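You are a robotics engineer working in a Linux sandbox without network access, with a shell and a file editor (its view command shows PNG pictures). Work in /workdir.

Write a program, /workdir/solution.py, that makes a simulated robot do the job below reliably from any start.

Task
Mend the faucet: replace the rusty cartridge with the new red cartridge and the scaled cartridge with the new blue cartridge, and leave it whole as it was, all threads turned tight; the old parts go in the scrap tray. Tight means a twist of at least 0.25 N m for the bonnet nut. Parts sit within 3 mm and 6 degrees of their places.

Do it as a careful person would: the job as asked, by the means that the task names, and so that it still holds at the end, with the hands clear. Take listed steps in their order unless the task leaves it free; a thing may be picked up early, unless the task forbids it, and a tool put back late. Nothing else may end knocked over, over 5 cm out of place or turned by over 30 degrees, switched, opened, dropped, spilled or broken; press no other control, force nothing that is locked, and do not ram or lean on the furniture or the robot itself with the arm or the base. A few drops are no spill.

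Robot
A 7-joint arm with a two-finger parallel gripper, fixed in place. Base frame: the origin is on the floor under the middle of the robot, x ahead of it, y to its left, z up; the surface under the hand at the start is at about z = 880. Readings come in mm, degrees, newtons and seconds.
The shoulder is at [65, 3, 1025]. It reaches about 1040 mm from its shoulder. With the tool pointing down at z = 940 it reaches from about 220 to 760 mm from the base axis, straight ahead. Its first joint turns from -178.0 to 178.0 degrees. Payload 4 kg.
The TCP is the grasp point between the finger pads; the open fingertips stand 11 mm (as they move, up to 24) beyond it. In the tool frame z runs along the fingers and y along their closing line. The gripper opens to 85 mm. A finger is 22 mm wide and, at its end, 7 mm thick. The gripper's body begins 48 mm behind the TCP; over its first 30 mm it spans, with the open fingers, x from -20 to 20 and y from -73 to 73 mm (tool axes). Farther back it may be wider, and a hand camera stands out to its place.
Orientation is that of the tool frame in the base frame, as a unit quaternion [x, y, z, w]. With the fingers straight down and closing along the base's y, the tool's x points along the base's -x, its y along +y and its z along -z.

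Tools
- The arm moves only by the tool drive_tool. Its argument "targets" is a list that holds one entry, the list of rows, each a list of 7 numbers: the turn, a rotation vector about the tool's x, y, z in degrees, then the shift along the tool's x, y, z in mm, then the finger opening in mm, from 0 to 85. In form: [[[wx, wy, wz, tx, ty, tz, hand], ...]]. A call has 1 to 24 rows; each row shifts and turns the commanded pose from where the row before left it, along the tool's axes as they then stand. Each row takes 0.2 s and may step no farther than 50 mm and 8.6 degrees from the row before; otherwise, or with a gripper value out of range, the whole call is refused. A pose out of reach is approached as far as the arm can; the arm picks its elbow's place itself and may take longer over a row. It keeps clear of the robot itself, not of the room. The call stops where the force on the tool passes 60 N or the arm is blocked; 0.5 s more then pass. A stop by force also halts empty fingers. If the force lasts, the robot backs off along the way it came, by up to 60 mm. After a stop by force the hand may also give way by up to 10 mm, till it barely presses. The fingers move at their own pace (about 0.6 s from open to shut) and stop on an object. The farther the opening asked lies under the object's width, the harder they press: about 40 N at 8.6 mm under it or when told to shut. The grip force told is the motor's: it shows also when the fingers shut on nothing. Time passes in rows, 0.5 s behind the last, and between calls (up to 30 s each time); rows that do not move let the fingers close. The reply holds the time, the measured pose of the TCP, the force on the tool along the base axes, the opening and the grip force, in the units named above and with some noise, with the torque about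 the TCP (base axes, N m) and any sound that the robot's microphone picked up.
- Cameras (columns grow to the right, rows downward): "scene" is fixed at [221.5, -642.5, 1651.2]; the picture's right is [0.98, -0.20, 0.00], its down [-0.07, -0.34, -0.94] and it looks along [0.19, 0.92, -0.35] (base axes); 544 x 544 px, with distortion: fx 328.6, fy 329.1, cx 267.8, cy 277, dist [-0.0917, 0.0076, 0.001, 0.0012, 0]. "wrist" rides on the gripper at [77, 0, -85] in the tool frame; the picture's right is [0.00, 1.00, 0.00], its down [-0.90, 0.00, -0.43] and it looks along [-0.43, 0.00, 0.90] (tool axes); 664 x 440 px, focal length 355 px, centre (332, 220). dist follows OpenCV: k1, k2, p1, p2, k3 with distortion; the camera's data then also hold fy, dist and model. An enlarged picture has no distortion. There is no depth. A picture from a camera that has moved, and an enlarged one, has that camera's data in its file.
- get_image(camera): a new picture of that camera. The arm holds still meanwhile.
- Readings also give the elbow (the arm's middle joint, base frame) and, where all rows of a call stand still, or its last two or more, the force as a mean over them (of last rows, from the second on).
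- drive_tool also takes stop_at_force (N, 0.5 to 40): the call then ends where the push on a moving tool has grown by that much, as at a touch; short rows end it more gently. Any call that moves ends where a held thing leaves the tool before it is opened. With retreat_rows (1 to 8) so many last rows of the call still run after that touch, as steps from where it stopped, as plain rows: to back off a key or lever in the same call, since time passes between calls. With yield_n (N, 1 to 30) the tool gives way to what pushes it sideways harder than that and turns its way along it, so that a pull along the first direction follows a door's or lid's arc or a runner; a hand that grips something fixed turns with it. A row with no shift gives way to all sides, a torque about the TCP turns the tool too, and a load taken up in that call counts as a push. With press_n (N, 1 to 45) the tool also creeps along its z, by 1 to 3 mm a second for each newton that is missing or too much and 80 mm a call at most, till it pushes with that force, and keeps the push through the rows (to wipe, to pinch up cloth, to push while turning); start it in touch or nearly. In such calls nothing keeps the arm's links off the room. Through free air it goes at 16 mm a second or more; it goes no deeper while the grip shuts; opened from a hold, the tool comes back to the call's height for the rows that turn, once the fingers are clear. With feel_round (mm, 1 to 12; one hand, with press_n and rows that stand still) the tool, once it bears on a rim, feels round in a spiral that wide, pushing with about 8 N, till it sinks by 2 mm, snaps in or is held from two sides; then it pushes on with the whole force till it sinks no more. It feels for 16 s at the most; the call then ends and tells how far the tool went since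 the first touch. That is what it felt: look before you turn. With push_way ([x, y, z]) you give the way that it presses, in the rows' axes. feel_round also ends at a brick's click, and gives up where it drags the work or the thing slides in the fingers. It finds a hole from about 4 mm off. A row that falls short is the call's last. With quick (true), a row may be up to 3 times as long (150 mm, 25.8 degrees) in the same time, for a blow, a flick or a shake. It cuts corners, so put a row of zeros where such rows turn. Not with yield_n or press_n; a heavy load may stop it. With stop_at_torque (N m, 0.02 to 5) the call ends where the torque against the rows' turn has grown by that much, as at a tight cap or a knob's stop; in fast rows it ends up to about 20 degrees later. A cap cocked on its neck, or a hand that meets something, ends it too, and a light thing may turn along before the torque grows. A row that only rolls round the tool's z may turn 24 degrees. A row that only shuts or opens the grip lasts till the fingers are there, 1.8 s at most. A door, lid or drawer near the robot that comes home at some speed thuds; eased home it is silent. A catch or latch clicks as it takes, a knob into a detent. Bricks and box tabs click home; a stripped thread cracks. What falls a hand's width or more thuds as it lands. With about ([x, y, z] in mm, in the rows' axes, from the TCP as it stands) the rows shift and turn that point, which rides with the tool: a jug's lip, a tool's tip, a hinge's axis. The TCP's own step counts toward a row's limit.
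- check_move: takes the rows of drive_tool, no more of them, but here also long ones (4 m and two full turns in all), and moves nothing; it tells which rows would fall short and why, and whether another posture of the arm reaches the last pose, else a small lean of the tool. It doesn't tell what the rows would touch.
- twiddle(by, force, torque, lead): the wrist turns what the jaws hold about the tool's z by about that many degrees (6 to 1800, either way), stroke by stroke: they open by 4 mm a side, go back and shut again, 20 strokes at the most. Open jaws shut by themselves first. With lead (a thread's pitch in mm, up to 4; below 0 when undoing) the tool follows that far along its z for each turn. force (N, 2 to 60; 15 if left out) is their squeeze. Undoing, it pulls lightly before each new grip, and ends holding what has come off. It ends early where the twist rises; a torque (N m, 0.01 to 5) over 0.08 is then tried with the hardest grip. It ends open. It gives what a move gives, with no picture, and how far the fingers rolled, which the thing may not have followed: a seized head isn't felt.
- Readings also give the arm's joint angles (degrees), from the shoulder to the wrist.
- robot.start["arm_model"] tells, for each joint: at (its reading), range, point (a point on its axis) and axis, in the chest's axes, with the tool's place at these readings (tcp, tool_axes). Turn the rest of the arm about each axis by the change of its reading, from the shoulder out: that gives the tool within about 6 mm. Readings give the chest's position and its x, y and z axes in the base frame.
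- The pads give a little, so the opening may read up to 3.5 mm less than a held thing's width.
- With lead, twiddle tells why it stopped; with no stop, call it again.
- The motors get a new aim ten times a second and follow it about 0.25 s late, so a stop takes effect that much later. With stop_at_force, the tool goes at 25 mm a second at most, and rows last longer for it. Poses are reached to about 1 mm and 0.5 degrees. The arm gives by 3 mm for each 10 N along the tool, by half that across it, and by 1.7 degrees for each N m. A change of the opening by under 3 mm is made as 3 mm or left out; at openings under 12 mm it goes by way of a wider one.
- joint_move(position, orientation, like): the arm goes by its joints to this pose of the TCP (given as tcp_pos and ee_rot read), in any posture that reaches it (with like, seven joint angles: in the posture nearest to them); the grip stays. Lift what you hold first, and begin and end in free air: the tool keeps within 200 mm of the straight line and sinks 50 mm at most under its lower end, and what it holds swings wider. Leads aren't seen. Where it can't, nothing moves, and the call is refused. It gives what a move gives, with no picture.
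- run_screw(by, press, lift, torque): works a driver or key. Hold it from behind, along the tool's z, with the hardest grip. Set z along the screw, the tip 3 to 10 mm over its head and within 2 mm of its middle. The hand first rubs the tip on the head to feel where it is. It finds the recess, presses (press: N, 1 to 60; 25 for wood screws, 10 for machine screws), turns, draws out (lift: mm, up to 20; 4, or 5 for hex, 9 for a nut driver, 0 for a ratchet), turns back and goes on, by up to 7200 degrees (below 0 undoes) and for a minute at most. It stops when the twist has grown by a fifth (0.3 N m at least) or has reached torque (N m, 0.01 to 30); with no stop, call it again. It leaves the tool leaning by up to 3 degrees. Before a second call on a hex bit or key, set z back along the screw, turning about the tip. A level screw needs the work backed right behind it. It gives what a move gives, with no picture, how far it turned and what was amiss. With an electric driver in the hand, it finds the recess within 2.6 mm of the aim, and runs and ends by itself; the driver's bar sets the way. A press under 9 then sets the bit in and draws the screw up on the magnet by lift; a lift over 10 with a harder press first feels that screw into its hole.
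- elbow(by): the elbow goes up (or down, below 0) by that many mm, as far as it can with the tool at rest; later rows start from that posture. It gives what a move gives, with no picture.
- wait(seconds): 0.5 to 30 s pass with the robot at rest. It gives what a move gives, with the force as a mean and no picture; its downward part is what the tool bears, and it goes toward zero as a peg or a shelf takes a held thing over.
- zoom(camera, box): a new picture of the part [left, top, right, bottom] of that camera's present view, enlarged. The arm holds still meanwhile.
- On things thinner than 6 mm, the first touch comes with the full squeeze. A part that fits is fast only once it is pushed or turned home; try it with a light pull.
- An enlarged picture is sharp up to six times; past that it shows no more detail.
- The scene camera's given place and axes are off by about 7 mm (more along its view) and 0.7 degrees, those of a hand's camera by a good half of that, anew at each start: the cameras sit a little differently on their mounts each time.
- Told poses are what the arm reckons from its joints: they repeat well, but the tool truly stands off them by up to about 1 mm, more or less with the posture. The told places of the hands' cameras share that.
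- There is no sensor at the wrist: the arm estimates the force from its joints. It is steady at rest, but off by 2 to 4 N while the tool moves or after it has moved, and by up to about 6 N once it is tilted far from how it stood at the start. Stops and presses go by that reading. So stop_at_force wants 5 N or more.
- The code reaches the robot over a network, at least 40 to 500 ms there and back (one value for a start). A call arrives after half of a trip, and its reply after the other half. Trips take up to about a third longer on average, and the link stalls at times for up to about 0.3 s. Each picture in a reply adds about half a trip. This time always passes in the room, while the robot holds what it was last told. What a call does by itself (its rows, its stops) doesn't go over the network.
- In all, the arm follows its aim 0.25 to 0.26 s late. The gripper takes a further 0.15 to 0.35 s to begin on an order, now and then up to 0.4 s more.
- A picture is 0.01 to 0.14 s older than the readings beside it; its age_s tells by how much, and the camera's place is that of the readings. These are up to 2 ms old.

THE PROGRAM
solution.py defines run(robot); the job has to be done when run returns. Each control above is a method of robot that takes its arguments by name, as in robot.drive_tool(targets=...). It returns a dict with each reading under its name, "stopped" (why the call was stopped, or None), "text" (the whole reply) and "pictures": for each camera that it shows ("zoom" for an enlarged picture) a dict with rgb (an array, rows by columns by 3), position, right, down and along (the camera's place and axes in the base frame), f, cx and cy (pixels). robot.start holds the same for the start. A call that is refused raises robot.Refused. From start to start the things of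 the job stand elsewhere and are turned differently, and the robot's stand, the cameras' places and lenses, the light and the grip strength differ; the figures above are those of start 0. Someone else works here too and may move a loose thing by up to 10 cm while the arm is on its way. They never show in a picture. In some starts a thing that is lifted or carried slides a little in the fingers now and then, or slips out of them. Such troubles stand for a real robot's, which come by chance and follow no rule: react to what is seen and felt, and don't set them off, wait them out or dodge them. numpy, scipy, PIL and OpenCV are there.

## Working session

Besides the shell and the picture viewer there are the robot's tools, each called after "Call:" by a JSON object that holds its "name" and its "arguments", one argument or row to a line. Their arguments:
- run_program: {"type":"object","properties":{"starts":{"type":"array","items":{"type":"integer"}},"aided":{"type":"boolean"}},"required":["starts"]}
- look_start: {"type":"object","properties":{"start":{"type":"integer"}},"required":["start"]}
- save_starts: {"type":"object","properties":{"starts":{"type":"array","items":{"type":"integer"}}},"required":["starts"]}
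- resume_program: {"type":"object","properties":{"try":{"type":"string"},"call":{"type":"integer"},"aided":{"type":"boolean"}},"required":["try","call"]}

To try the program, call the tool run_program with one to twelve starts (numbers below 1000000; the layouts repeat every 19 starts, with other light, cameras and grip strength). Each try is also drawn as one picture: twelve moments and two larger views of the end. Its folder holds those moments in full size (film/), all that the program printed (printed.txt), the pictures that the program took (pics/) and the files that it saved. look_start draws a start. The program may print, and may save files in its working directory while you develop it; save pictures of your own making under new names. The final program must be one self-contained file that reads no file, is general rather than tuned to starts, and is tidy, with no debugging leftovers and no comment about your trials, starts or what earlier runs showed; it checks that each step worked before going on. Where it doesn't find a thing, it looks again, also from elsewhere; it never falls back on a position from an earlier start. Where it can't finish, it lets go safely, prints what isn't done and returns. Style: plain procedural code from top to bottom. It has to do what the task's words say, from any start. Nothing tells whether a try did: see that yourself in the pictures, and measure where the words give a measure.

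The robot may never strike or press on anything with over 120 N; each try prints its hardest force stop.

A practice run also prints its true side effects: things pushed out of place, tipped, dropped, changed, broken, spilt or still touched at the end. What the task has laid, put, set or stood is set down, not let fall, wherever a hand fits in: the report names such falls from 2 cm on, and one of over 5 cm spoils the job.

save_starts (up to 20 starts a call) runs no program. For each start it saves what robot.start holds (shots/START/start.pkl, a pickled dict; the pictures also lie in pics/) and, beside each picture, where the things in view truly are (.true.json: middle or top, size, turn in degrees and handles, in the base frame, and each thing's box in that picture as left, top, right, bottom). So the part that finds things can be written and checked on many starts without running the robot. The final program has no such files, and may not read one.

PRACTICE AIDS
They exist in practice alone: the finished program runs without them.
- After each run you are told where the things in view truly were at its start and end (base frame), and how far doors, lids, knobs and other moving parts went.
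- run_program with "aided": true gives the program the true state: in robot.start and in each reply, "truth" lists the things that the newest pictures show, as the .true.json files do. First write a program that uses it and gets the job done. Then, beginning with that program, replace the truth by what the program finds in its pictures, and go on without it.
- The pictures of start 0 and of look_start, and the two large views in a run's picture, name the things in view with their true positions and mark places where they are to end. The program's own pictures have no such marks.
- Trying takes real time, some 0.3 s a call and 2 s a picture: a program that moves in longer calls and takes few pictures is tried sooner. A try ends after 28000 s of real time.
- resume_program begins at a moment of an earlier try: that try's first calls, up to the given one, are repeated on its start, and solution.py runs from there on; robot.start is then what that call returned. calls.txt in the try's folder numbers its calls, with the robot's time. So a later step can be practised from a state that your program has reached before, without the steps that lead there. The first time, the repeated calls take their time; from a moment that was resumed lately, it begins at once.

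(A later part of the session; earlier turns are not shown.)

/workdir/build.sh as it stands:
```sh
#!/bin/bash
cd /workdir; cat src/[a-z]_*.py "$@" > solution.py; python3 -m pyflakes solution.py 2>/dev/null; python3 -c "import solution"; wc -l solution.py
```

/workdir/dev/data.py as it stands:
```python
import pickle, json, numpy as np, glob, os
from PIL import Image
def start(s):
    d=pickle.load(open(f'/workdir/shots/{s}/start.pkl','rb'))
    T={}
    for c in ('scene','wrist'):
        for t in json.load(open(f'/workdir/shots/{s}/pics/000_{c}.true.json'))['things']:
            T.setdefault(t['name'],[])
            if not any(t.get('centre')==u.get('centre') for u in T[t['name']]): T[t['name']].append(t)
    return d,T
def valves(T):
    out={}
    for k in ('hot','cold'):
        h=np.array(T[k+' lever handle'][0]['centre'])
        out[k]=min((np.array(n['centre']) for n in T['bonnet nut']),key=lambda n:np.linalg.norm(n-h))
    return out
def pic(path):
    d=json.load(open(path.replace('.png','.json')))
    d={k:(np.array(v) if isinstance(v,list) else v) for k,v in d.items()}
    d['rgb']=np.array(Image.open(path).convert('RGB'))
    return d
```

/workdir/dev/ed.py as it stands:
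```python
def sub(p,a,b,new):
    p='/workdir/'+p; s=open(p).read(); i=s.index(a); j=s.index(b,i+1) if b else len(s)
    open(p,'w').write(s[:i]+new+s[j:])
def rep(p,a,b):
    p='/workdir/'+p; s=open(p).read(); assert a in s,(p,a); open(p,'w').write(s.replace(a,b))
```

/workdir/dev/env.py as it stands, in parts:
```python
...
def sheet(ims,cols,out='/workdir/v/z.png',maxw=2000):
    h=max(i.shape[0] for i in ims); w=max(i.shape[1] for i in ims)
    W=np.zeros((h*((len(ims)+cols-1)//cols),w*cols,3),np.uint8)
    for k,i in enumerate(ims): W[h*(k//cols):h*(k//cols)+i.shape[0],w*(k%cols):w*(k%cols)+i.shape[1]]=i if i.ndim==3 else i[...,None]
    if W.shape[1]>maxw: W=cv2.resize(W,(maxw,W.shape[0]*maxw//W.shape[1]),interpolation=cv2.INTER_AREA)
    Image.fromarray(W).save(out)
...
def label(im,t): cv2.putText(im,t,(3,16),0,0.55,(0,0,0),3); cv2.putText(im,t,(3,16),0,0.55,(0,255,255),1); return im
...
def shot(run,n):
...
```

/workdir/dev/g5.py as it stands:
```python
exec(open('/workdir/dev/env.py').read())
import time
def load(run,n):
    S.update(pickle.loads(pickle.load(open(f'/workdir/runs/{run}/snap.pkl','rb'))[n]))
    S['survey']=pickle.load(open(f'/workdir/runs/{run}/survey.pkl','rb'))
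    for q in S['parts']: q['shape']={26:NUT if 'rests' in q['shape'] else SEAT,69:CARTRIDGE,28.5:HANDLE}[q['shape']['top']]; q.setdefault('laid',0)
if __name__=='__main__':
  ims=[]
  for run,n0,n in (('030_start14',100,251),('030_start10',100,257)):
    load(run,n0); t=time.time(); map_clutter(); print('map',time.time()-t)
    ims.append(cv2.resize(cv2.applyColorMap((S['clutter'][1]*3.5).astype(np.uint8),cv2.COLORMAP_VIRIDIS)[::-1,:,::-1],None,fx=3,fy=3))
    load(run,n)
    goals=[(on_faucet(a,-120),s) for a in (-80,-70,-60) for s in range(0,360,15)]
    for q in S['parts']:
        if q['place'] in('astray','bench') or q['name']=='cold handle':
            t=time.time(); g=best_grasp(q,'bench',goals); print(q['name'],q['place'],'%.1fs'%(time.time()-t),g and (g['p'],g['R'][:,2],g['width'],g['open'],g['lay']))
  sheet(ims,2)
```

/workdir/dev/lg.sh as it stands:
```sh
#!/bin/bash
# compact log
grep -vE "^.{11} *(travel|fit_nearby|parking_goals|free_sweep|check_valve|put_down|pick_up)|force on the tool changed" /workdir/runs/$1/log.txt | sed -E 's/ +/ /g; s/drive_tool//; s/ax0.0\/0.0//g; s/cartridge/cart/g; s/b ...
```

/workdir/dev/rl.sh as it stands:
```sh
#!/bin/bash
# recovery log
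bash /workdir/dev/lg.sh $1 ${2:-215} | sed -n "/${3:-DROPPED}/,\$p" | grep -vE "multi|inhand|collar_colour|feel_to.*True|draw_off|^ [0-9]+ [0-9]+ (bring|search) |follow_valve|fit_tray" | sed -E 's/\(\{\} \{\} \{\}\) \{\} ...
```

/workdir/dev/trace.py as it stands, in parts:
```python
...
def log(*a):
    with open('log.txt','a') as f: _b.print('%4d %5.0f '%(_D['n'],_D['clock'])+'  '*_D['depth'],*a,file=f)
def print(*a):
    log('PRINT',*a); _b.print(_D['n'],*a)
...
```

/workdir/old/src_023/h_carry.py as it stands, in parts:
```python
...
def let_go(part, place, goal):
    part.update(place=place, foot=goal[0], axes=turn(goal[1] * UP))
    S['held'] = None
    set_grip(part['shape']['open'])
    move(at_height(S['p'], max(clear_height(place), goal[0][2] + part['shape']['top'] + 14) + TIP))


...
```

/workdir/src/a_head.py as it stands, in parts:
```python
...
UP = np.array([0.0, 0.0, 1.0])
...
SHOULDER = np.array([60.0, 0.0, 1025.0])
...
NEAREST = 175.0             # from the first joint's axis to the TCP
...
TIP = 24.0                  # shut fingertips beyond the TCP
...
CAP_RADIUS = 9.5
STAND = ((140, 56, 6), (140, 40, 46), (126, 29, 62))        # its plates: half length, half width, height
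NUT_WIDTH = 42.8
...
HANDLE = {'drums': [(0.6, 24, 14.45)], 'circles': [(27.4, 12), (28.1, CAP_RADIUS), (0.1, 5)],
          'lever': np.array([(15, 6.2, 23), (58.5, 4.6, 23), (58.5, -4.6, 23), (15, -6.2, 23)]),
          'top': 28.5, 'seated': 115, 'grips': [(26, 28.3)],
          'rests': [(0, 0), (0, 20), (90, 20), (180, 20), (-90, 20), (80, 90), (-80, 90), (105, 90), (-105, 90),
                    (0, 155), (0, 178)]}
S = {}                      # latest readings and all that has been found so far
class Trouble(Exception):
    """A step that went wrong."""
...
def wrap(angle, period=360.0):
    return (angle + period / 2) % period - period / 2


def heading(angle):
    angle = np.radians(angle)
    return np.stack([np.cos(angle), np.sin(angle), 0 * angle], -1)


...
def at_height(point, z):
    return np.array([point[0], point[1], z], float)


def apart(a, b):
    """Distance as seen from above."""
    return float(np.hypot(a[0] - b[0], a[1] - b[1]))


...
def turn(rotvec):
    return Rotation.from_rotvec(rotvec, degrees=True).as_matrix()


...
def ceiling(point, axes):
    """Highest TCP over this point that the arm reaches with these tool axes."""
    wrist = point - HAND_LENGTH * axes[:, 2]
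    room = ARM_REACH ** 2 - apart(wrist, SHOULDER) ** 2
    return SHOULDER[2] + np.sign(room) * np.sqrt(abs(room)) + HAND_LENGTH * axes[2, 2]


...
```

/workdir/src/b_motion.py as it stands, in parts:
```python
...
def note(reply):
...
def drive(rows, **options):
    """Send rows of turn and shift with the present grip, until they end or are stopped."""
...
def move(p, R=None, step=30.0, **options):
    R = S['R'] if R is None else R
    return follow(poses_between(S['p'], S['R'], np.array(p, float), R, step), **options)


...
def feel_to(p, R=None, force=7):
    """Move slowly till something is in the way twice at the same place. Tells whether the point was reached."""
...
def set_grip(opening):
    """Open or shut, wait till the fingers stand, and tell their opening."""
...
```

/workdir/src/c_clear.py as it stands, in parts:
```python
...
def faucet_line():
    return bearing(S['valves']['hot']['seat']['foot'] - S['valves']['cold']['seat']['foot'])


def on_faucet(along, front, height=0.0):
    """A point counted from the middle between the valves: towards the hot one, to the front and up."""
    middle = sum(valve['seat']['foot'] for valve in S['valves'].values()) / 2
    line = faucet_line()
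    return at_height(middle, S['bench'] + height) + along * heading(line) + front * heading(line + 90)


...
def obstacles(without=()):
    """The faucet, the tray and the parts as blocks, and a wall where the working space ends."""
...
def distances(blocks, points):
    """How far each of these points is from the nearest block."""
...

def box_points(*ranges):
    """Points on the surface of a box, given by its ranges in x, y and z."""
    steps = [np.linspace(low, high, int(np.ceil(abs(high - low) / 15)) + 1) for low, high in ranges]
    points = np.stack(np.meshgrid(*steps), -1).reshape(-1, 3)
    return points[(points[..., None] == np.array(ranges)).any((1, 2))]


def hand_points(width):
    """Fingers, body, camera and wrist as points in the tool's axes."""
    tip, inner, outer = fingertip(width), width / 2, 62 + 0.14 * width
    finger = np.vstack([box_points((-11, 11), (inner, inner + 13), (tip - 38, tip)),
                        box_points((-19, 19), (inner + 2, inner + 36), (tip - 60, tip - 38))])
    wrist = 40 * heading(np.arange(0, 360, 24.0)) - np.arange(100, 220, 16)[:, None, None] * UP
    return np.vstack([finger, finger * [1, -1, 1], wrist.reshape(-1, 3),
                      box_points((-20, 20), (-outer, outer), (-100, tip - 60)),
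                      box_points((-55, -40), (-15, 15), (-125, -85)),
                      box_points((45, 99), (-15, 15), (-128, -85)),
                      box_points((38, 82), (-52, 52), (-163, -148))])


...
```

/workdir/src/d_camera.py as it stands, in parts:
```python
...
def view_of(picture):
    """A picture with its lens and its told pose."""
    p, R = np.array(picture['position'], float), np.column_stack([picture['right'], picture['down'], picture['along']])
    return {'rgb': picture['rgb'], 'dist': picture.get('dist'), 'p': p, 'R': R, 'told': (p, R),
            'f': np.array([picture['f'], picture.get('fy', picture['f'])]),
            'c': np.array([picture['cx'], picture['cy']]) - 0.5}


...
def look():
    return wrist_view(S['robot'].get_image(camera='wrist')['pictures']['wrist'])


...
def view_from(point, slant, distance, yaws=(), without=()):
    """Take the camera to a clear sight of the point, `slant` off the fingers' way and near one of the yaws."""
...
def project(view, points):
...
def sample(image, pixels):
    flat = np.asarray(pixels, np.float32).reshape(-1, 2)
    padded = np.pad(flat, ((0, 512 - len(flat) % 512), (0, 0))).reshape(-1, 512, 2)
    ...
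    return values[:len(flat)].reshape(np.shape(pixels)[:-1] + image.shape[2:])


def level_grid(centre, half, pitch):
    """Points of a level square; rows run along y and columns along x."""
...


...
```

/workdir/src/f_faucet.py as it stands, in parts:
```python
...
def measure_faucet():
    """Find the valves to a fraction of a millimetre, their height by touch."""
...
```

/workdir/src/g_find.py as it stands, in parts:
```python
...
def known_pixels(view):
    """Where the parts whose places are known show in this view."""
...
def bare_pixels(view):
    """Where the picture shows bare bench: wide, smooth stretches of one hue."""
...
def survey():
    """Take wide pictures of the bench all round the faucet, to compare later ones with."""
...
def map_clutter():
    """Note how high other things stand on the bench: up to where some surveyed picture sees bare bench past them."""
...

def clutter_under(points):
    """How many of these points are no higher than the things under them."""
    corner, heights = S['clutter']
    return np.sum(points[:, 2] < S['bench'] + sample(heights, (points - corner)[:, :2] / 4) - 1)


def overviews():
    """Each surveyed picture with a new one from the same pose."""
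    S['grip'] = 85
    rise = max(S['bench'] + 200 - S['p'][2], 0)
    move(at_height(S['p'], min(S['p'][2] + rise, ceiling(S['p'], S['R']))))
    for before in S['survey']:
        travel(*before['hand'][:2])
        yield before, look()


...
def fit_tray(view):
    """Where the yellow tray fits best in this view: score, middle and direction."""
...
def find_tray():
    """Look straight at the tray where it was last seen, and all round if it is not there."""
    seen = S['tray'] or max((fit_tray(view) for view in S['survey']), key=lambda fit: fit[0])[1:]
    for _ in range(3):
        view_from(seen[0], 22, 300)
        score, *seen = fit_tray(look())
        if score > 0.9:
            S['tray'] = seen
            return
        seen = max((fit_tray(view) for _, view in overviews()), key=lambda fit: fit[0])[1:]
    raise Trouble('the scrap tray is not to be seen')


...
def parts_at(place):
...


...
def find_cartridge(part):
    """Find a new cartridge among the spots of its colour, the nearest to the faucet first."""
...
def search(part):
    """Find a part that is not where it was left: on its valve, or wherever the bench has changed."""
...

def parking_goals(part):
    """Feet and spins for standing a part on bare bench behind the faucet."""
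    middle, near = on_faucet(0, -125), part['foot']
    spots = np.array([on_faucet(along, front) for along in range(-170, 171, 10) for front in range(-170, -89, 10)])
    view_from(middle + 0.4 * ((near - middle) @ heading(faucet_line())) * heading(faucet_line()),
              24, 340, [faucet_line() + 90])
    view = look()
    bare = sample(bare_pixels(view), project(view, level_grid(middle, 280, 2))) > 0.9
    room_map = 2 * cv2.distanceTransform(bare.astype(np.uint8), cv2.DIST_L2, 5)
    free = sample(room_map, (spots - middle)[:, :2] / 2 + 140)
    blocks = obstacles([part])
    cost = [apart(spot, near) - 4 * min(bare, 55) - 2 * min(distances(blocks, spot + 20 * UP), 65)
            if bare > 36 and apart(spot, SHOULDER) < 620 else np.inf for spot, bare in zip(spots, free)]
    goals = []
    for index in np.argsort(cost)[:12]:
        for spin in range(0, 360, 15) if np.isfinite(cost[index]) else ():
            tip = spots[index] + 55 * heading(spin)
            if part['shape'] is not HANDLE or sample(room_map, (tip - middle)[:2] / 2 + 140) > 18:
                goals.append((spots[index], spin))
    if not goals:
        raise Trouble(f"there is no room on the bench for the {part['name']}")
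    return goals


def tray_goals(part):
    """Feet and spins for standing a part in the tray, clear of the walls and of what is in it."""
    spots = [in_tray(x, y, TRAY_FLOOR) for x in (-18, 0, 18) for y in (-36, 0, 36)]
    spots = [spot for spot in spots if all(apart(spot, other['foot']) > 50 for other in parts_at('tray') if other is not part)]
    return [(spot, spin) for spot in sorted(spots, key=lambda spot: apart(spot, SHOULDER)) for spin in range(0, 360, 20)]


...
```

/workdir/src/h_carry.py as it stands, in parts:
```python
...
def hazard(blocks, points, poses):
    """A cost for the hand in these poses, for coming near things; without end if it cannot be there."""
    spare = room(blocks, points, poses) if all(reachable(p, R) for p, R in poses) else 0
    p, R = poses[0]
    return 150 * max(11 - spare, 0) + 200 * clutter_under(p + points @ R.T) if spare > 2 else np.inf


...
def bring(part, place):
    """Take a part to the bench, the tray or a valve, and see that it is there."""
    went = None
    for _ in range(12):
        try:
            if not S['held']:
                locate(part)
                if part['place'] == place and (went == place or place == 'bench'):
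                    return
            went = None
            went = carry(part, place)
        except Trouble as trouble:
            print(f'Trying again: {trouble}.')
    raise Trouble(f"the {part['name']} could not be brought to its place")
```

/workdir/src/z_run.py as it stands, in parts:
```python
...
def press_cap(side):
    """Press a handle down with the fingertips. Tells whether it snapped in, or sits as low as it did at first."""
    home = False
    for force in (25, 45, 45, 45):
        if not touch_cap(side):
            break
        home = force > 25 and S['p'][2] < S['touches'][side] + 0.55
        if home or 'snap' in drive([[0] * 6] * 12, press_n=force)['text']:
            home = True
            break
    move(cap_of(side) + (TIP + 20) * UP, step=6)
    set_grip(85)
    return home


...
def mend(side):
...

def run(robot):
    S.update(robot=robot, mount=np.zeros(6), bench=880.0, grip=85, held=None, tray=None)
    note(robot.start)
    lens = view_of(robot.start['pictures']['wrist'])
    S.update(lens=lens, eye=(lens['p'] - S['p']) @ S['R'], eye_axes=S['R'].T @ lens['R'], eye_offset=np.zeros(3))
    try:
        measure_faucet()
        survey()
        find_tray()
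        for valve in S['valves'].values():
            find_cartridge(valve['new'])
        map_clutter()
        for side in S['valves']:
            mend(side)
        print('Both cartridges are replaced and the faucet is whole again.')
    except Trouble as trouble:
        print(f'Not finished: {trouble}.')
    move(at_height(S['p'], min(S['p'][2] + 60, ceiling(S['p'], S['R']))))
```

View /workdir/v/z.png

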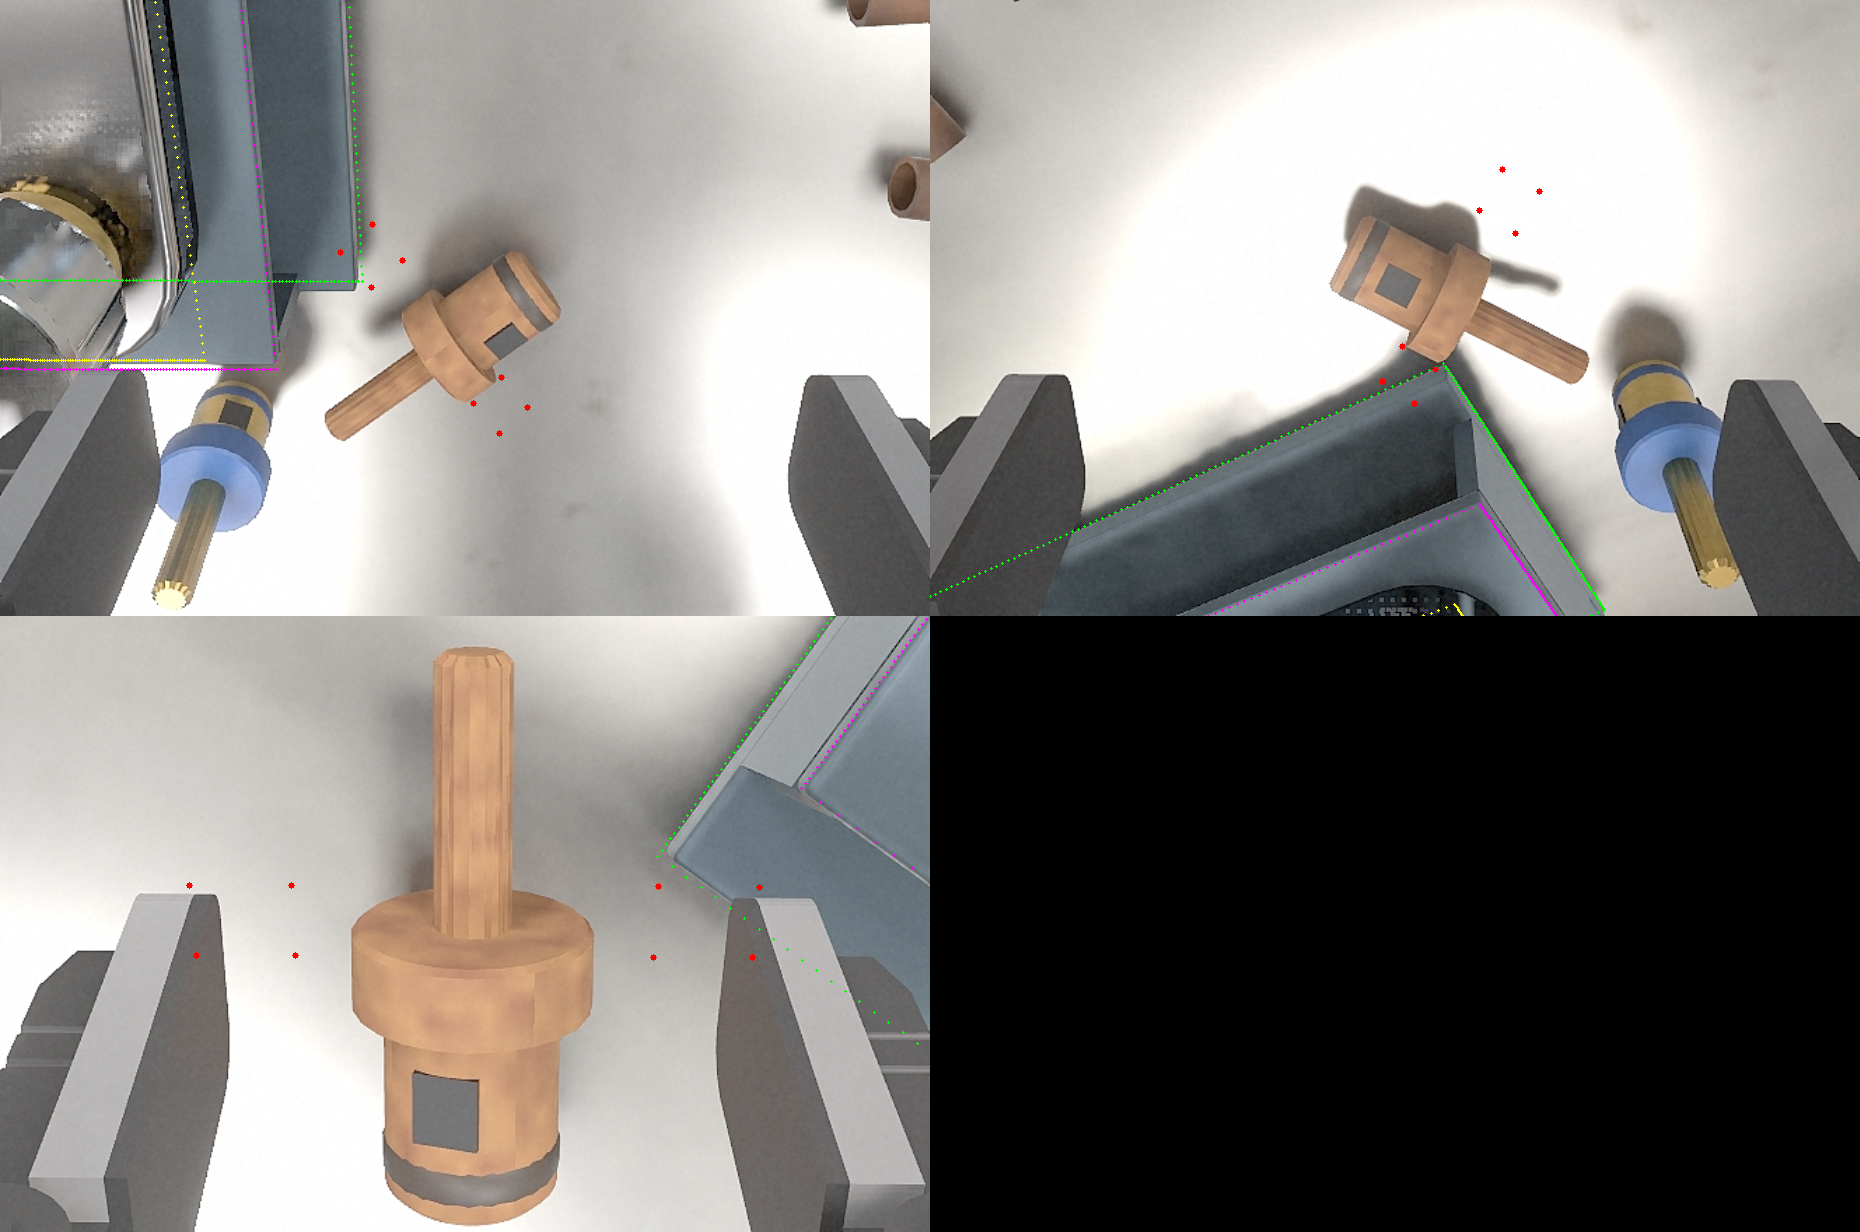

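```bash
cd /workdir; cat dev/g7.py; cat dev/env.py | head -40; bash dev/rl.sh 031_start10 200 | head -60
```

```text
__name__='x'
exec(open('/workdir/dev/g5.py').read())
run='031_start10'
load(run,353); S['clutter']=pickle.load(open(f'runs/{run}/clutter.pkl','rb'))
part=[q for q in S['parts'] if q['place']=='astray'][0]
p,R=part['misses'][-1]; print(p)
pts=np.array([299.2,-92.9,910.])+hand_points(47)@R.T
d=distances(obstacles([part]),pts); loc=(pts-on_faucet(0,0))@turn(faucet_line()*UP)
for k in np.argsort(d)[:6]: print(d[k],loc[k],hand_points(47)[k])
print(np.sort(loc[:,2])[:6])
ims=[]
for n in (326,329,332,351):
  try:
    v,m=shot(run,n)
    im=cv2.resize(v['rgb'],None,fx=1.4,fy=1.4); im=(255*(im/255.)**0.6).astype(np.uint8)
    for (a,f,h),col in zip(STAND,((0,255,0),(255,0,255),(255,255,0))):
        q=np.vstack([np.linspace(on_faucet(*c0,h),on_faucet(*c1,h),120) for c0,c1 in (((a,f),(a,-f)),((a,-f),(-a,-f)),((-a,-f),(-a,f)),((-a,f),(a,f)))])
        for u in project(v,q): cv2.circle(im,(int(u[0]*1.4),int(u[1]*1.4)),1,col,-1)
    for u in project(v,pts[loc[:,2]<14]): cv2.circle(im,(int(u[0]*1.4),int(u[1]*1.4)),3,(255,0,0),-1)
    ims.append(im)
  except KeyError: print(n)
sheet(ims,2)
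import sys,glob,pickle,json; sys.path.insert(0,'/workdir/dev')
from PIL import Image
import data
exec(''.join(open(f).read() for f in sorted(glob.glob('/workdir/src/[a-y]_*.py'))))
np.set_printoptions(precision=2,suppress=True,linewidth=200)
M0=np.array([-0.22+0.08,-0.17-0.08,-0.69,0.48,-0.83,-0.58])
S.update(mount=M0,bench=880.0,held=None,tray=None,grip=85,width=85,p=np.zeros(3),R=np.eye(3))
def sheet(ims,cols,out='/workdir/v/z.png',maxw=2000):
    h=max(i.shape[0] for i in ims); w=max(i.shape[1] for i in ims)
    W=np.zeros((h*((len(ims)+cols-1)//cols),w*cols,3),np.uint8)
    for k,i in enumerate(ims): W[h*(k//cols):h*(k//cols)+i.shape[0],w*(k%cols):w*(k%cols)+i.shape[1]]=i if i.ndim==3 else i[...,None]
    if W.shape[1]>maxw: W=cv2.resize(W,(maxw,W.shape[0]*maxw//W.shape[1]),interpolation=cv2.INTER_AREA)
    Image.fromarray(W).save(out)
def draw(v,shape,foot,axes,im=None,col=(0,255,0),k=1):
    im=cv2.resize(v['rgb'],None,fx=k,fy=k,interpolation=cv2.INTER_CUBIC) if im is None else im
    pts,_=seen_outline(v,shape,foot,axes)
    for u in project(v,pts): cv2.circle(im,(int((u[0]+.5)*k*16-8),int((u[1]+.5)*k*16-8)),20,col,-1,cv2.LINE_AA,4)
    return im
def label(im,t): cv2.putText(im,t,(3,16),0,0.55,(0,0,0),3); cv2.putText(im,t,(3,16),0,0.55,(0,255,255),1); return im
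import os
if os.path.exists('/workdir/v/z.png'): os.remove('/workdir/v/z.png')
def shot(run,n):
    "picture n of a traced run, with its state"
    M=pickle.load(open(f'/workdir/runs/{run}/meta.pkl','rb')); m=M[n]
    S.update(eye=m['eye'],eye_axes=m['eye_axes'],eye_offset=m['eye_offset'],mount=m['mount'],bench=m['bench'],p=m['p'],R=m['R'],width=m['width'],parts=m['parts'])
    f=sorted(glob.glob(f'/workdir/runs/{run}/pics/*.png'),key=lambda f:int(os.path.basename(f).split('_')[0]))[-len(M):][list(M).index(n)]
    for q in m['parts']+([m['held']] if m['held'] else []):
        q['shape']={26:NUT if 'rests' in q['shape'] or 'grip' in q['shape'] else SEAT,69:CARTRIDGE,28.5:HANDLE}[q['shape']['top']]
    v=view_of(data.pic(f)) if 'scene' in f else wrist_view(data.pic(f)); m['p'],m['R']=S['p'],S['R']
    return v,m
 238 417 DROPPED rusty cart [ 414. -250.5 1009.5]
 253 441 changed_spots rusty cart -> ((0.9238503 [ 443.6 -344.42 897.75]) (0.7649384 [ 378.6 -279.42 897.75]) (0.31196612 [ 493.6 -264.42 897.75])) 0.92[ 444. -344. 898.] 0.76[ 379. -279. 898.] 0.31[ 
 262 462 fit_anyhow  -> (0.52 [ 438.59 -320.04 890.79] ax-68.9/80.4) mid [ 456.13 -349.18 896.57] z [ 0.51 -0.84 0.17] x [ 0.06 -0.16 -0.99] cpu5.9
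 262 462 identify rusty cart [ 443.6 -344.42 897.75] -> True astray T[456.0, -350.0, 896.0] yaw-150.0 tilt80 z[875.0, 918.0] cpu6.1
 264 472 best_grasp rusty cart -> {} p [ 469.38 -371.17 912.53] z [ 0.21 -0.35 -0.91] yaw -59 w 9.6/27 lay True 
 267 477 sight rusty cart 6 -> ([ 438.07 -320.21 890.79] ax-68.9/80.4) T[456.0, -350.0, 896.0] yaw-150.0 tilt80 z[875.0, 918.0] 
 279 497 has_slid rusty cart -> False hold [-63.57 0. -4.23] pitch 75.7 | p [ 335.74 -210.64 920.43] ax-104.8/14.3 T[342.0, -183.0, 909.0] yaw165.0 tilt90 z[893.0, 925.0] 
 281 502 feel_to [ 335.5 -209.88 901.32] ax-105.0/14.3 -> False at [ 335.5 -209.3 905.8] F [ 0.5 -0.8 0.4] 
 291 518 fit_anyhow  -> (0.58 [ 354.91 -146.22 891.01] ax-104.0/80.2) mid [ 346.42 -179.14 896.87] z [-0.25 -0.95 0.17] x [-0.04 -0.16 -0.99] cpu5.2
 291 518 identify rusty cart [ 342.74 -182.68 894.74] -> True astray T[346.0, -179.0, 896.0] yaw163.0 tilt80 z[873.0, 920.0] cpu5.4
 293 528 best_grasp rusty cart -> {} p [ 347.53 -174.84 905.95] z [ 0.15 0.57 -0.81] yaw -104 w 30.0/47 lay False 
 296 534 sight rusty cart 6 -> ([ 354.72 -146.29 891.01] ax-104.0/80.2) T[346.0, -179.0, 896.0] yaw163.0 tilt80 z[873.0, 920.0] 
 306 553 >  {} stop: stopped in row 8: the held thing left the tool; the commanded pose is [] [ 275.5 -133.5 991. ] F [ 0.5 -1.1 0.5] Tz -0.05 w 0.0 
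 306 553 !! travel Trouble('the rusty cart slipped out of the fingers')
 306 553 !! put_down Trouble('the rusty cart slipped out of the fingers')
 306 553 PRINT Trying again: the rusty cart slipped out of the fingers.
 322 580 changed_spots rusty cart -> ((1.2888253 [ 303.6 -104.42 897.75]) (0.77638096 [ 378.6 -279.42 897.75]) (0.44824448 [ 383.6 -114.42 955.75]) (0.25817168 [ 493.6 -264.42 897.75])) 1.29[ 304. -10
 332 601 fit_anyhow  -> (0.59 [ 293.96 -121.53 891.12] ax80.7/80.3) mid [299.45 -87.97 896.96] z [0.16 0.97 0.17] x [ 0.03 0.17 -0.99] cpu5.1
 332 601 identify rusty cart [ 303.6 -104.42 897.75] -> True astray T[299.0, -88.0, 896.0] yaw168.0 tilt80 z[872.0, 921.0] cpu5.5
 335 614 best_grasp rusty cart -> None None 
 335 614 PRINT Trying again: the hand has no room to take the rusty cart.
 345 636 fit_anyhow  -> (0.59 [ 294.03 -121.69 891.21] ax70.1/80.3) mid [299.5 -88.12 897.04] z [0.16 0.97 0.17] x [ 0.06 0.16 -0.99] cpu5.4
 345 636 identify rusty cart [299.45 -87.97 896.96] -> True astray T[299.0, -88.0, 896.0] yaw168.0 tilt80 z[872.0, 921.0] cpu5.6
 348 649 best_grasp rusty cart -> {} p [298.77 -92.56 906.88] z [ 0.07 0.4 -0.91] yaw 81 w 30.0/47 lay True 
 351 653 sight rusty cart 6 -> ([ 294.03 -122.12 891.21] ax70.1/80.3) T[299.0, -88.0, 896.0] yaw168.0 tilt80 z[872.0, 921.0] 
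 354 660 feel_to [298.77 -92.56 906.88] ax80.7/24.0 -> False at [299.2 -92.9 910. ] F [-0.3 -1.7 -0.4] 
 355 662 !! pick_up Trouble('the fingers met something on their way round the rusty cart')
 355 662 PRINT Trying again: the fingers met something on their way round the rusty cart.
 364 681 fit_anyhow  -> (0.61 [ 293.9 -121.86 891.1 ] ax98.9/80.2) mid [299.38 -88.31 897. ] z [0.16 0.97 0.17] x [-0.03 0.18 -0.98] cpu5.2
 364 681 identify rusty cart [299.5 -88.12 897.04] -> True astray T[299.0, -88.0, 896.0] yaw168.0 tilt80 z[872.0, 921.0] cpu5.4
 367 691 best_grasp rusty cart -> {} p [298.65 -92.75 906.84] z [ 0.07 0.4 -0.91] yaw 81 w 30.0/47 lay True 
 370 695 sight rusty cart 6 -> ([ 294.12 -121.89 891.1 ] ax98.9/80.2) T[299.0, -88.0, 896.0] yaw168.0 tilt80 z[872.0, 921.0] 
 375 704 feel_to [298.65 -92.75 906.84] ax80.7/24.0 -> False at [298.8 -92.8 909.8] F [-0.4 -2.2 -0.9] 
 376 706 !! pick_up Trouble('the fingers met something on their way round the rusty cart')
 376 706 PRINT Trying again: the fingers met something on their way round the rusty cart.
 385 725 fit_anyhow  -> (0.64 [ 293.66 -121.8 891.01] ax99.4/80.3) mid [299.25 -88.26 896.85] z [0.16 0.97 0.17] x [-0.03 0.18 -0.98] cpu5.8
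 385 725 identify rusty cart [299.38 -88.31 897. ] -> True astray T[299.0, -88.0, 896.0] yaw168.0 tilt80 z[872.0, 921.0] cpu6.0
 387 734 best_grasp rusty cart -> {} p [298.49 -92.84 907.22] z [ 0.1 0.58 -0.81] yaw 81 w 30.0/38 lay True 
 390 738 sight rusty cart 6 -> ([ 294.01 -122.11 891.01] ax99.4/80.3) T[299.0, -88.0, 896.0] yaw168.0 tilt80 z[872.0, 921.0] 
 403 764 has_slid rusty cart -> False hold [-33.25 -0. -4.39] pitch 63.6 | p [ 322.22 -173.87 919.71] ax-150.0/26.6 T[319.0, -175.0, 908.0] yaw-60.0 tilt90 z[889.0, 927.0] 
 405 769 feel_to [ 322.2 -172.91 900.6 ] ax-150.2/26.4 -> False at [ 322.3 -172.4 906.3] F [-1.6 0.7 1.3] 
 415 786 fit_anyhow  -> (0.56 [ 356.66 -161.52 891.05] ax-149.5/80.3) mid [ 330.03 -182.66 896.9 ] z [-0.77 -0.61 0.17] x [-0.15 -0.09 -0.99] cpu5.9
 415 786 identify rusty cart [ 319.84 -174.36 894.72] -> True astray T[329.0, -183.0, 896.0] yaw-68.0 tilt80 z[870.0, 922.0] cpu6.1
 417 794 best_grasp rusty cart -> {} p [ 309.19 -199.21 906.81] z [ 0.46 0.37 -0.81] yaw 38 w 9.6/27 lay False 
 420 798 sight rusty cart 6 -> ([ 356.29 -161.83 891.05] ax-149.5/80.3) T[329.0, -183.0, 896.0] yaw-68.0 tilt80 z[870.0, 922.0] 
 434 822 has_slid rusty cart -> False hold [39.84 -0. 48.88] pitch -44.2 | p [ 277.71 -126.19 956.69] ax-29.0/43.9 T[272.0, -124.0, 929.0] yaw-179.0 tilt1 z[894.0, 963.0] 
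 436 827 feel_to [ 277.59 -125.97 937.57] ax-29.2/44.2 -> False at [ 277. -126.2 942.6] F [-0.6 -0.2 0.7] 
 442 834 sight rusty cart 14 -> ([ 271.99 -123.47 879.75] ax150.0/0.0) T[272.0, -124.0, 915.0] yaw178.0 tilt0 z[880.0, 949.0] 
 442 834 RECOVERED rusty cart T[272.0, -124.0, 915.0] yaw178.0 tilt0 z[880.0, 949.0]
 444 837 sight hot nut 14 -> None T[382.0, -265.0, 893.0] yaw133.0 tilt0 z[880.0, 906.0] 
 444 837 Traceback (most recent call last):
 File "solution.py", line 1691, in run
 try: _run(_Proxy(robot))
 ~~~~^^^^^^^^^^^^^^^
 File "solution.py", line 1735, in _run
 drop(part,*args); recover(part)
 ~~~~^^^^^^^^^^^^
 File "solution.py", line 1704, in drop
 locate(part)
 ~~~~~~^^^^^^
```

```bash
cd /workdir; cat > dev/g8.py <<'E'
__name__='x'
exec(open('/workdir/dev/g5.py').read())
run='031_start10'
load(run,353)
part=[q for q in S['parts'] if q['place']=='astray'][0]
p,R=part['misses'][-1]; print(p, R[:,2])
for pp in (p,np.array([299.2,-92.9,910.])):
    H=hand_points(47); pts=pp+H@R.T
    d=distances(obstacles([part]),pts); loc=(pts-on_faucet(0,0))@turn(faucet_line()*UP)
    for k in np.argsort(loc[:,2])[:12]: print('%.1f'%d[k],loc[k],H[k])
    print()
E
python3 dev/g8.py
```

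```text
[298.77 -92.56 906.88] [ 0.07  0.4  -0.91]
11.2 [-133.36  -67.17    3.6 ] [-11.    23.5   20.86]
50.6 [-171.56  -94.55    3.6 ] [-11.   -23.5   20.86]
63.3 [-182.13 -102.12    3.6 ] [-11.   -36.5   20.86]
3.6 [-122.79  -59.6     3.6 ] [-11.    36.5   20.86]
62.0 [-187.98  -93.96    8.07] [  0.   -36.5   20.86]
2.1 [-128.65  -51.43    8.07] [ 0.   36.5  20.86]
3.8 [-139.21  -59.      8.07] [ 0.   23.5  20.86]
49.1 [-177.41  -86.38    8.07] [  0.   -23.5   20.86]
8.3 [-145.07  -50.83   12.54] [11.   23.5  20.86]
56.2 [-193.83  -85.79   12.54] [ 11.   -36.5   20.86]
48.7 [-183.27  -78.21   12.54] [ 11.   -23.5   20.86]
3.3 [-134.5   -43.26   12.54] [11.   36.5  20.86]

11.1 [-132.82  -67.11    6.72] [-11.    23.5   20.86]
50.2 [-171.02  -94.49    6.72] [-11.   -23.5   20.86]
62.9 [-181.59 -102.06    6.72] [-11.   -36.5   20.86]
3.6 [-122.25  -59.53    6.72] [-11.    36.5   20.86]
61.7 [-187.44  -93.89   11.19] [  0.   -36.5   20.86]
5.2 [-128.11  -51.36   11.19] [ 0.   36.5  20.86]
6.0 [-138.67  -58.94   11.19] [ 0.   23.5  20.86]
48.8 [-176.87  -86.32   11.19] [  0.   -23.5   20.86]
10.7 [-144.53  -50.77   15.66] [11.   23.5  20.86]
55.5 [-193.29  -85.72   15.66] [ 11.   -36.5   20.86]
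47.9 [-182.73  -78.15   15.66] [ 11.   -23.5   20.86]
3.2 [-133.96  -43.2    15.66] [11.   36.5  20.86]
```

```bash
cd /workdir; cp -r src old/src_031; cat > dev/e1.py <<'E'
exec(open('/workdir/dev/ed.py').read())
rep('src/a_head.py','STAND = ((140, 56, 6),','STAND = ((140, 57, 8),')
rep('src/c_clear.py','''def box_points(*ranges):
    """Points on the surface of a box, given by its ranges in x, y and z."""
    steps = [np.linspace(low, high, int(np.ceil(abs(high - low) / 15)) + 1) for low, high in ranges]''','''def box_points(*ranges, pitch=15):
    """Points on the surface of a box, given by its ranges in x, y and z."""
    steps = [np.linspace(low, high, int(np.ceil(abs(high - low) / pitch)) + 1) for low, high in ranges]''')
rep('src/c_clear.py','''    finger = np.vstack([box_points((-11, 11), (inner, inner + 13), (tip - 38, tip)),
''','''    finger = np.vstack([box_points((-11, 11), (inner, inner + 13), (tip, tip), pitch=5),
                        box_points((-11, 11), (inner, inner + 13), (tip - 38, tip - 9)),
''')
sub('src/g_find.py','def clutter_under','def overviews','''def clutter_height(points):
    corner, heights = S['clutter']
    return sample(heights, (points - corner)[..., :2] / 4)


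''')
rep('src/h_carry.py','''    p, R = poses[0]
    return 150 * max(11 - spare, 0) + 200 * clutter_under(p + points @ R.T) if spare > 2 else np.inf''','''    lowest = poses[0][0] + points @ poses[0][1].T
    cluttered = np.sum(lowest[:, 2] < S['bench'] + clutter_height(lowest) - 1)
    return 150 * max(11 - spare, 0) + 200 * cluttered if spare > 2 else np.inf''')
sub('src/g_find.py','def parking_goals','def tray_goals','''def free_bench(near):
    """Look behind the faucet, near a place. Tells for a grid of points how far each is from any unknown thing."""
    middle, line = on_faucet(0, -135), heading(faucet_line())
    view_from(middle + 0.4 * ((near - middle) @ line) * line, 24, 340, [faucet_line() + 90])
    view, grid = look(), level_grid(middle, 300, 2)
    pixels = project(view, grid)
    shaded = sample(cv2.dilate(known_pixels(view).astype(np.float32), np.ones((41, 41))), pixels) > 0.9
    bare = (sample(bare_pixels(view), pixels) > 0.9) | (shaded & (clutter_height(grid) < 4))
    return grid[0, 0], 2 * cv2.distanceTransform(bare.astype(np.uint8), cv2.DIST_L2, 5)


def parking_goals(part):
    """Feet and spins for standing a part on bare bench behind the faucet."""
    corner, free = free_bench(part['foot'])
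    spots = np.array([on_faucet(along, front) for along in range(-220, 221, 10) for front in range(-220, -89, 10)])
    blocks = obstacles([part])
    bare, clear = sample(free, (spots - corner)[:, :2] / 2), distances(blocks, spots + 20 * UP)
    cost = np.hypot(*(spots - part['foot']).T[:2]) - 4 * np.minimum(bare, 55) - 4 * np.minimum(clear, 65)
    usable = (bare > 28) & (clear > 40) & np.array([NEAREST + 30 < apart(spot, SHOULDER) < 620 for spot in spots])
    goals = []
    for spot in spots[usable][np.argsort(cost[usable])][:12]:
        for spin in range(0, 360, 15):
            tip = spot + 55 * heading(spin)
            if part['shape'] is not HANDLE or min(sample(free, (tip - corner)[:2] / 2), distances(blocks, tip + 20 * UP)) > 18:
                goals.append((spot, spin))
    if not goals:
        raise Trouble(f"there is no room on the bench for the {part['name']}")
    return goals


''')
rep('src/g_find.py','''        if score > 0.9:
            S['tray'] = seen
            return''','''        if score > 0.9:
            for part in parts_at('tray') if apart(seen[0], S['tray'][0]) > 8 else ():
                part['foot'] = seen[0] + turn(wrap(seen[1] - S['tray'][1], 180) * UP) @ (part['foot'] - S['tray'][0])
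            S['tray'] = seen
            return''')
rep('src/g_find.py','''    seen = S['tray'] or max((fit_tray(view) for view in S['survey']), key=lambda fit: fit[0])[1:]
''','''    seen = S['tray'] = S['tray'] or max((fit_tray(view) for view in S['survey']), key=lambda fit: fit[0])[1:]
''')
rep('src/h_carry.py','''    went = None
    for _ in range(12):''','''    went = None if place in S['valves'] else place
    for _ in range(12):''')
sub('src/z_run.py','def run(robot)',None,'''def let_go():
    """Lower whatever is still in the hand till it rests on something, open, and rise clear."""
    if S['held']:
        S['held'] = None
        feel_to(at_height(S['p'], S['bench'] + TIP))
        set_grip(min(S['width'] + 12, 85))
    move(at_height(S['p'], min(max(S['p'][2] + 60, S['bench'] + 200), ceiling(S['p'], S['R']))))


def list_undone():
    if not S['valves']:
        print('Neither cartridge is replaced.')
    for side, valve in S['valves'].items():
        for key, place in (('old', 'tray'), ('new', side), ('nut', side), ('handle', side)):
            if valve[key]['place'] != place:
                print(f"The {valve[key]['name']} is not in its place.")


def run(robot):
    S.update(robot=robot, mount=np.zeros(6), bench=880.0, grip=85, held=None, tray=None, valves={})
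    note(robot.start)
    lens = view_of(robot.start['pictures']['wrist'])
    S.update(lens=lens, eye=(lens['p'] - S['p']) @ S['R'], eye_axes=S['R'].T @ lens['R'], eye_offset=np.zeros(3))
    try:
        measure_faucet()
        survey()
        find_tray()
        for valve in S['valves'].values():
            find_cartridge(valve['new'])
        map_clutter()
        for side in S['valves']:
            mend(side)
        find_tray()
        for valve in S['valves'].values():
            bring(valve['old'], 'tray')
        print('Both cartridges are replaced, the faucet is whole again and the old parts are in the scrap tray.')
    except (Trouble, robot.Refused) as trouble:
        print(f'Not finished: {trouble}.')
        list_undone()
    let_go()
''')
E
python3 dev/e1.py; ./build.sh dev/trace.py
grep -il snap runs/028_start14/* 2>/dev/null; grep -h "heard\|snap" runs/028_start14/log.txt | cut -c1-200 | head -8
cat > dev/g9.py <<'E'
__name__='x'
exec(open('/workdir/dev/g5.py').read())
ims=[]
import re
for run in ('031_start14','031_start10'):
    L=open(f'runs/{run}/log.txt').read().split('\n')
    M=pickle.load(open(f'runs/{run}/meta.pkl','rb'))
    ns=[int(l.split()[0]) for l in L if re.search(r'parking_goals +(->|Trouble)|!! parking_goals',l)]
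    for n in [ns[0],ns[2],ns[-1]]:
        load(run,n-1); S['clutter']=pickle.load(open(f'runs/{run}/clutter.pkl','rb'))
        v,m=shot(run,n)
        globals()['view_from']=lambda *a,**k:None; globals()['look']=lambda:v
        part=[q for q in S['parts'] if q['place']=='astray'] or [q for q in S['parts'] if q['name']=='cold handle']
        im=v['rgb'].copy()
        c,free=free_bench(part[0]['foot'])
        g=level_grid(on_faucet(0,-135),300,2)
        for u in project(v,g[::3,::3][free[::3,::3]>28]): cv2.circle(im,(int(u[0]),int(u[1])),1,(0,160,0),-1)
        try:
            for s,_ in parking_goals(part[0]): u=project(v,s); cv2.circle(im,(int(u[0]),int(u[1])),3,(255,0,0),-1)
        except Trouble as t: print(t)
        ims.append(label(im,f'{run} {n} {part[0]["name"]}'))
sheet(ims,3)
E
python3 dev/g9.py
```

```text
1733 solution.py
runs/028_start14/log.txt
runs/028_start14/solution.py
runs/028_start14/survey.pkl
 114   164        > drive_tool {'stop_at_force': 10} stop: stopped in row 2: the force on the tool changed by as much as was aske ['heard: pop'] [ 531.6  174.7 1021.6] F [0.2 0.8 2.1] Tz -0.05 w 28.4 
 410   625    > drive_tool {'press_n': 25} stop:  ['heard: snap'] [ 531.7  174.4 1046.9] F [-1.  -4.1 25. ] Tz 0.03 w 0.0 
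 433   656        > drive_tool {} stop:  ['heard: pop'] [ 327.8  174.2 1035.3] F [ 0.1  0.2 -2.7] Tz 0.02 w 28.4 
 784  1164    > drive_tool {'press_n': 25} stop:  ['heard: snap'] [ 327.9  174.6 1047. ] F [-2.8 -3.  26.8] Tz -0.08 w 0.0 
```

View /workdir/v/z.png

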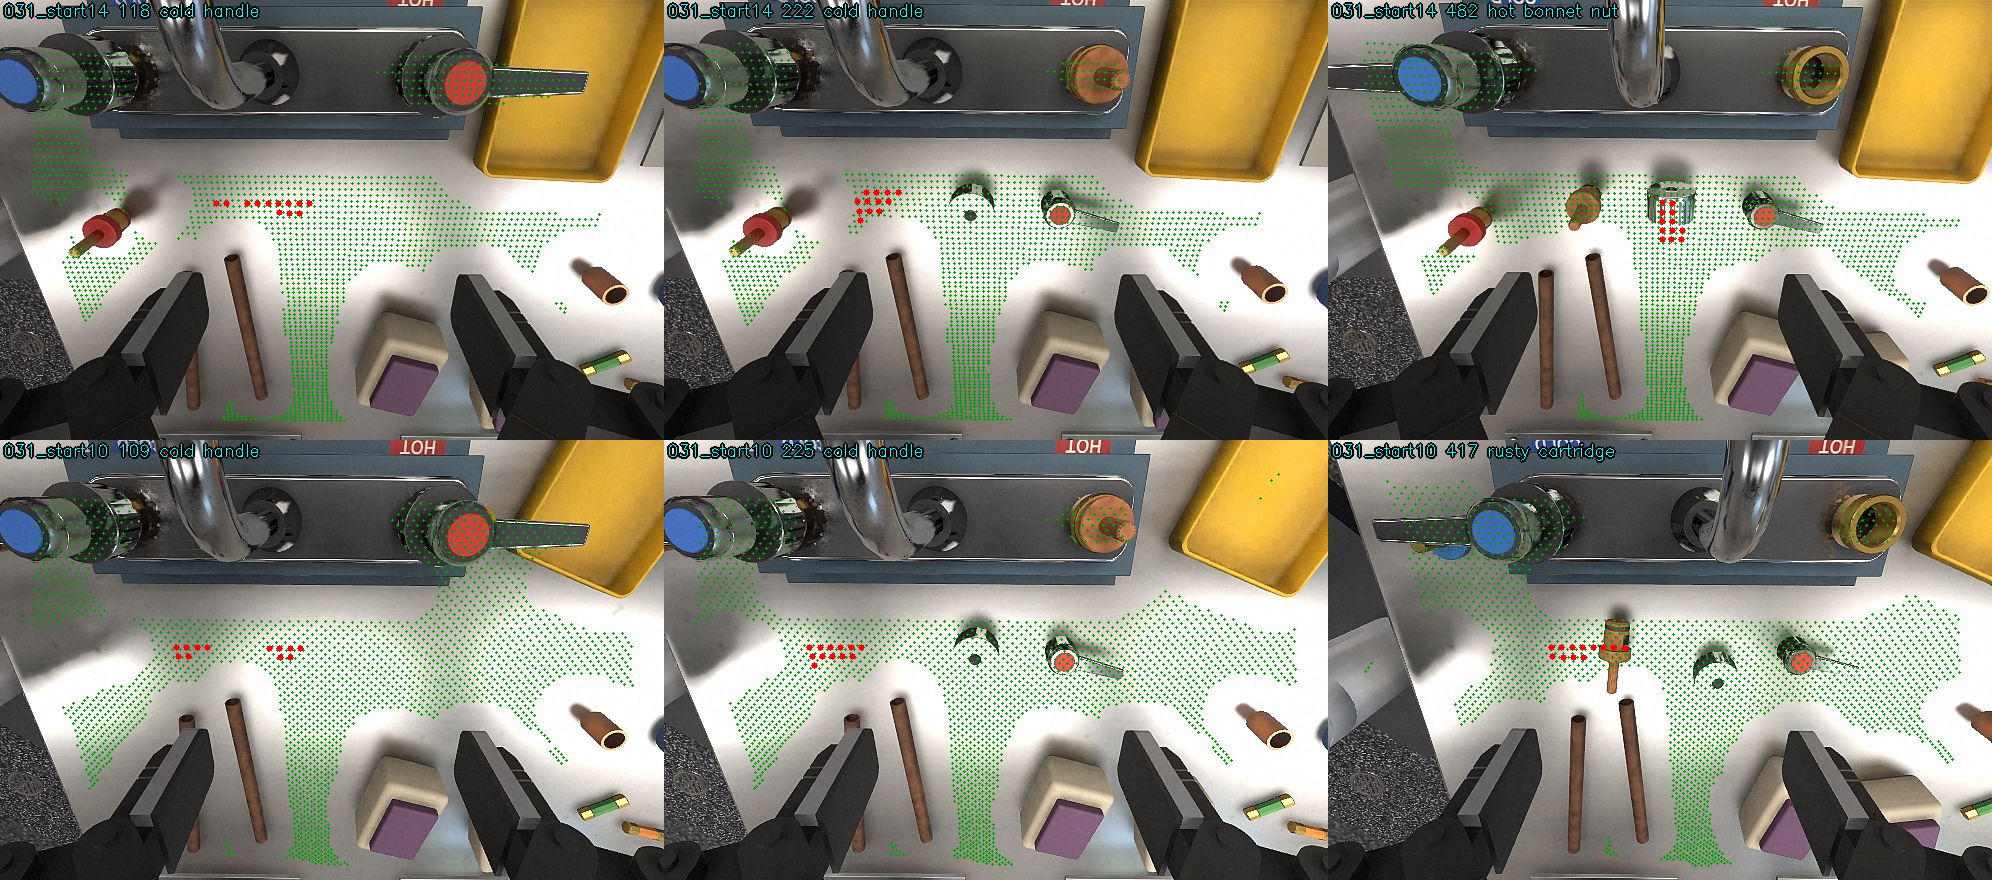

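```bash
cd /workdir; python3 - <<'E'
exec(open('/workdir/dev/ed.py').read())
rep('src/z_run.py',"""'snap' in drive([[0] * 6] * 12, press_n=force)['text']:""","""'snap' in drive([[0] * 6] * 12, press_n=force)['text'].partition('heard')[2]:""")
E
./build.sh dev/trace.py
```

```text
1733 solution.py
```

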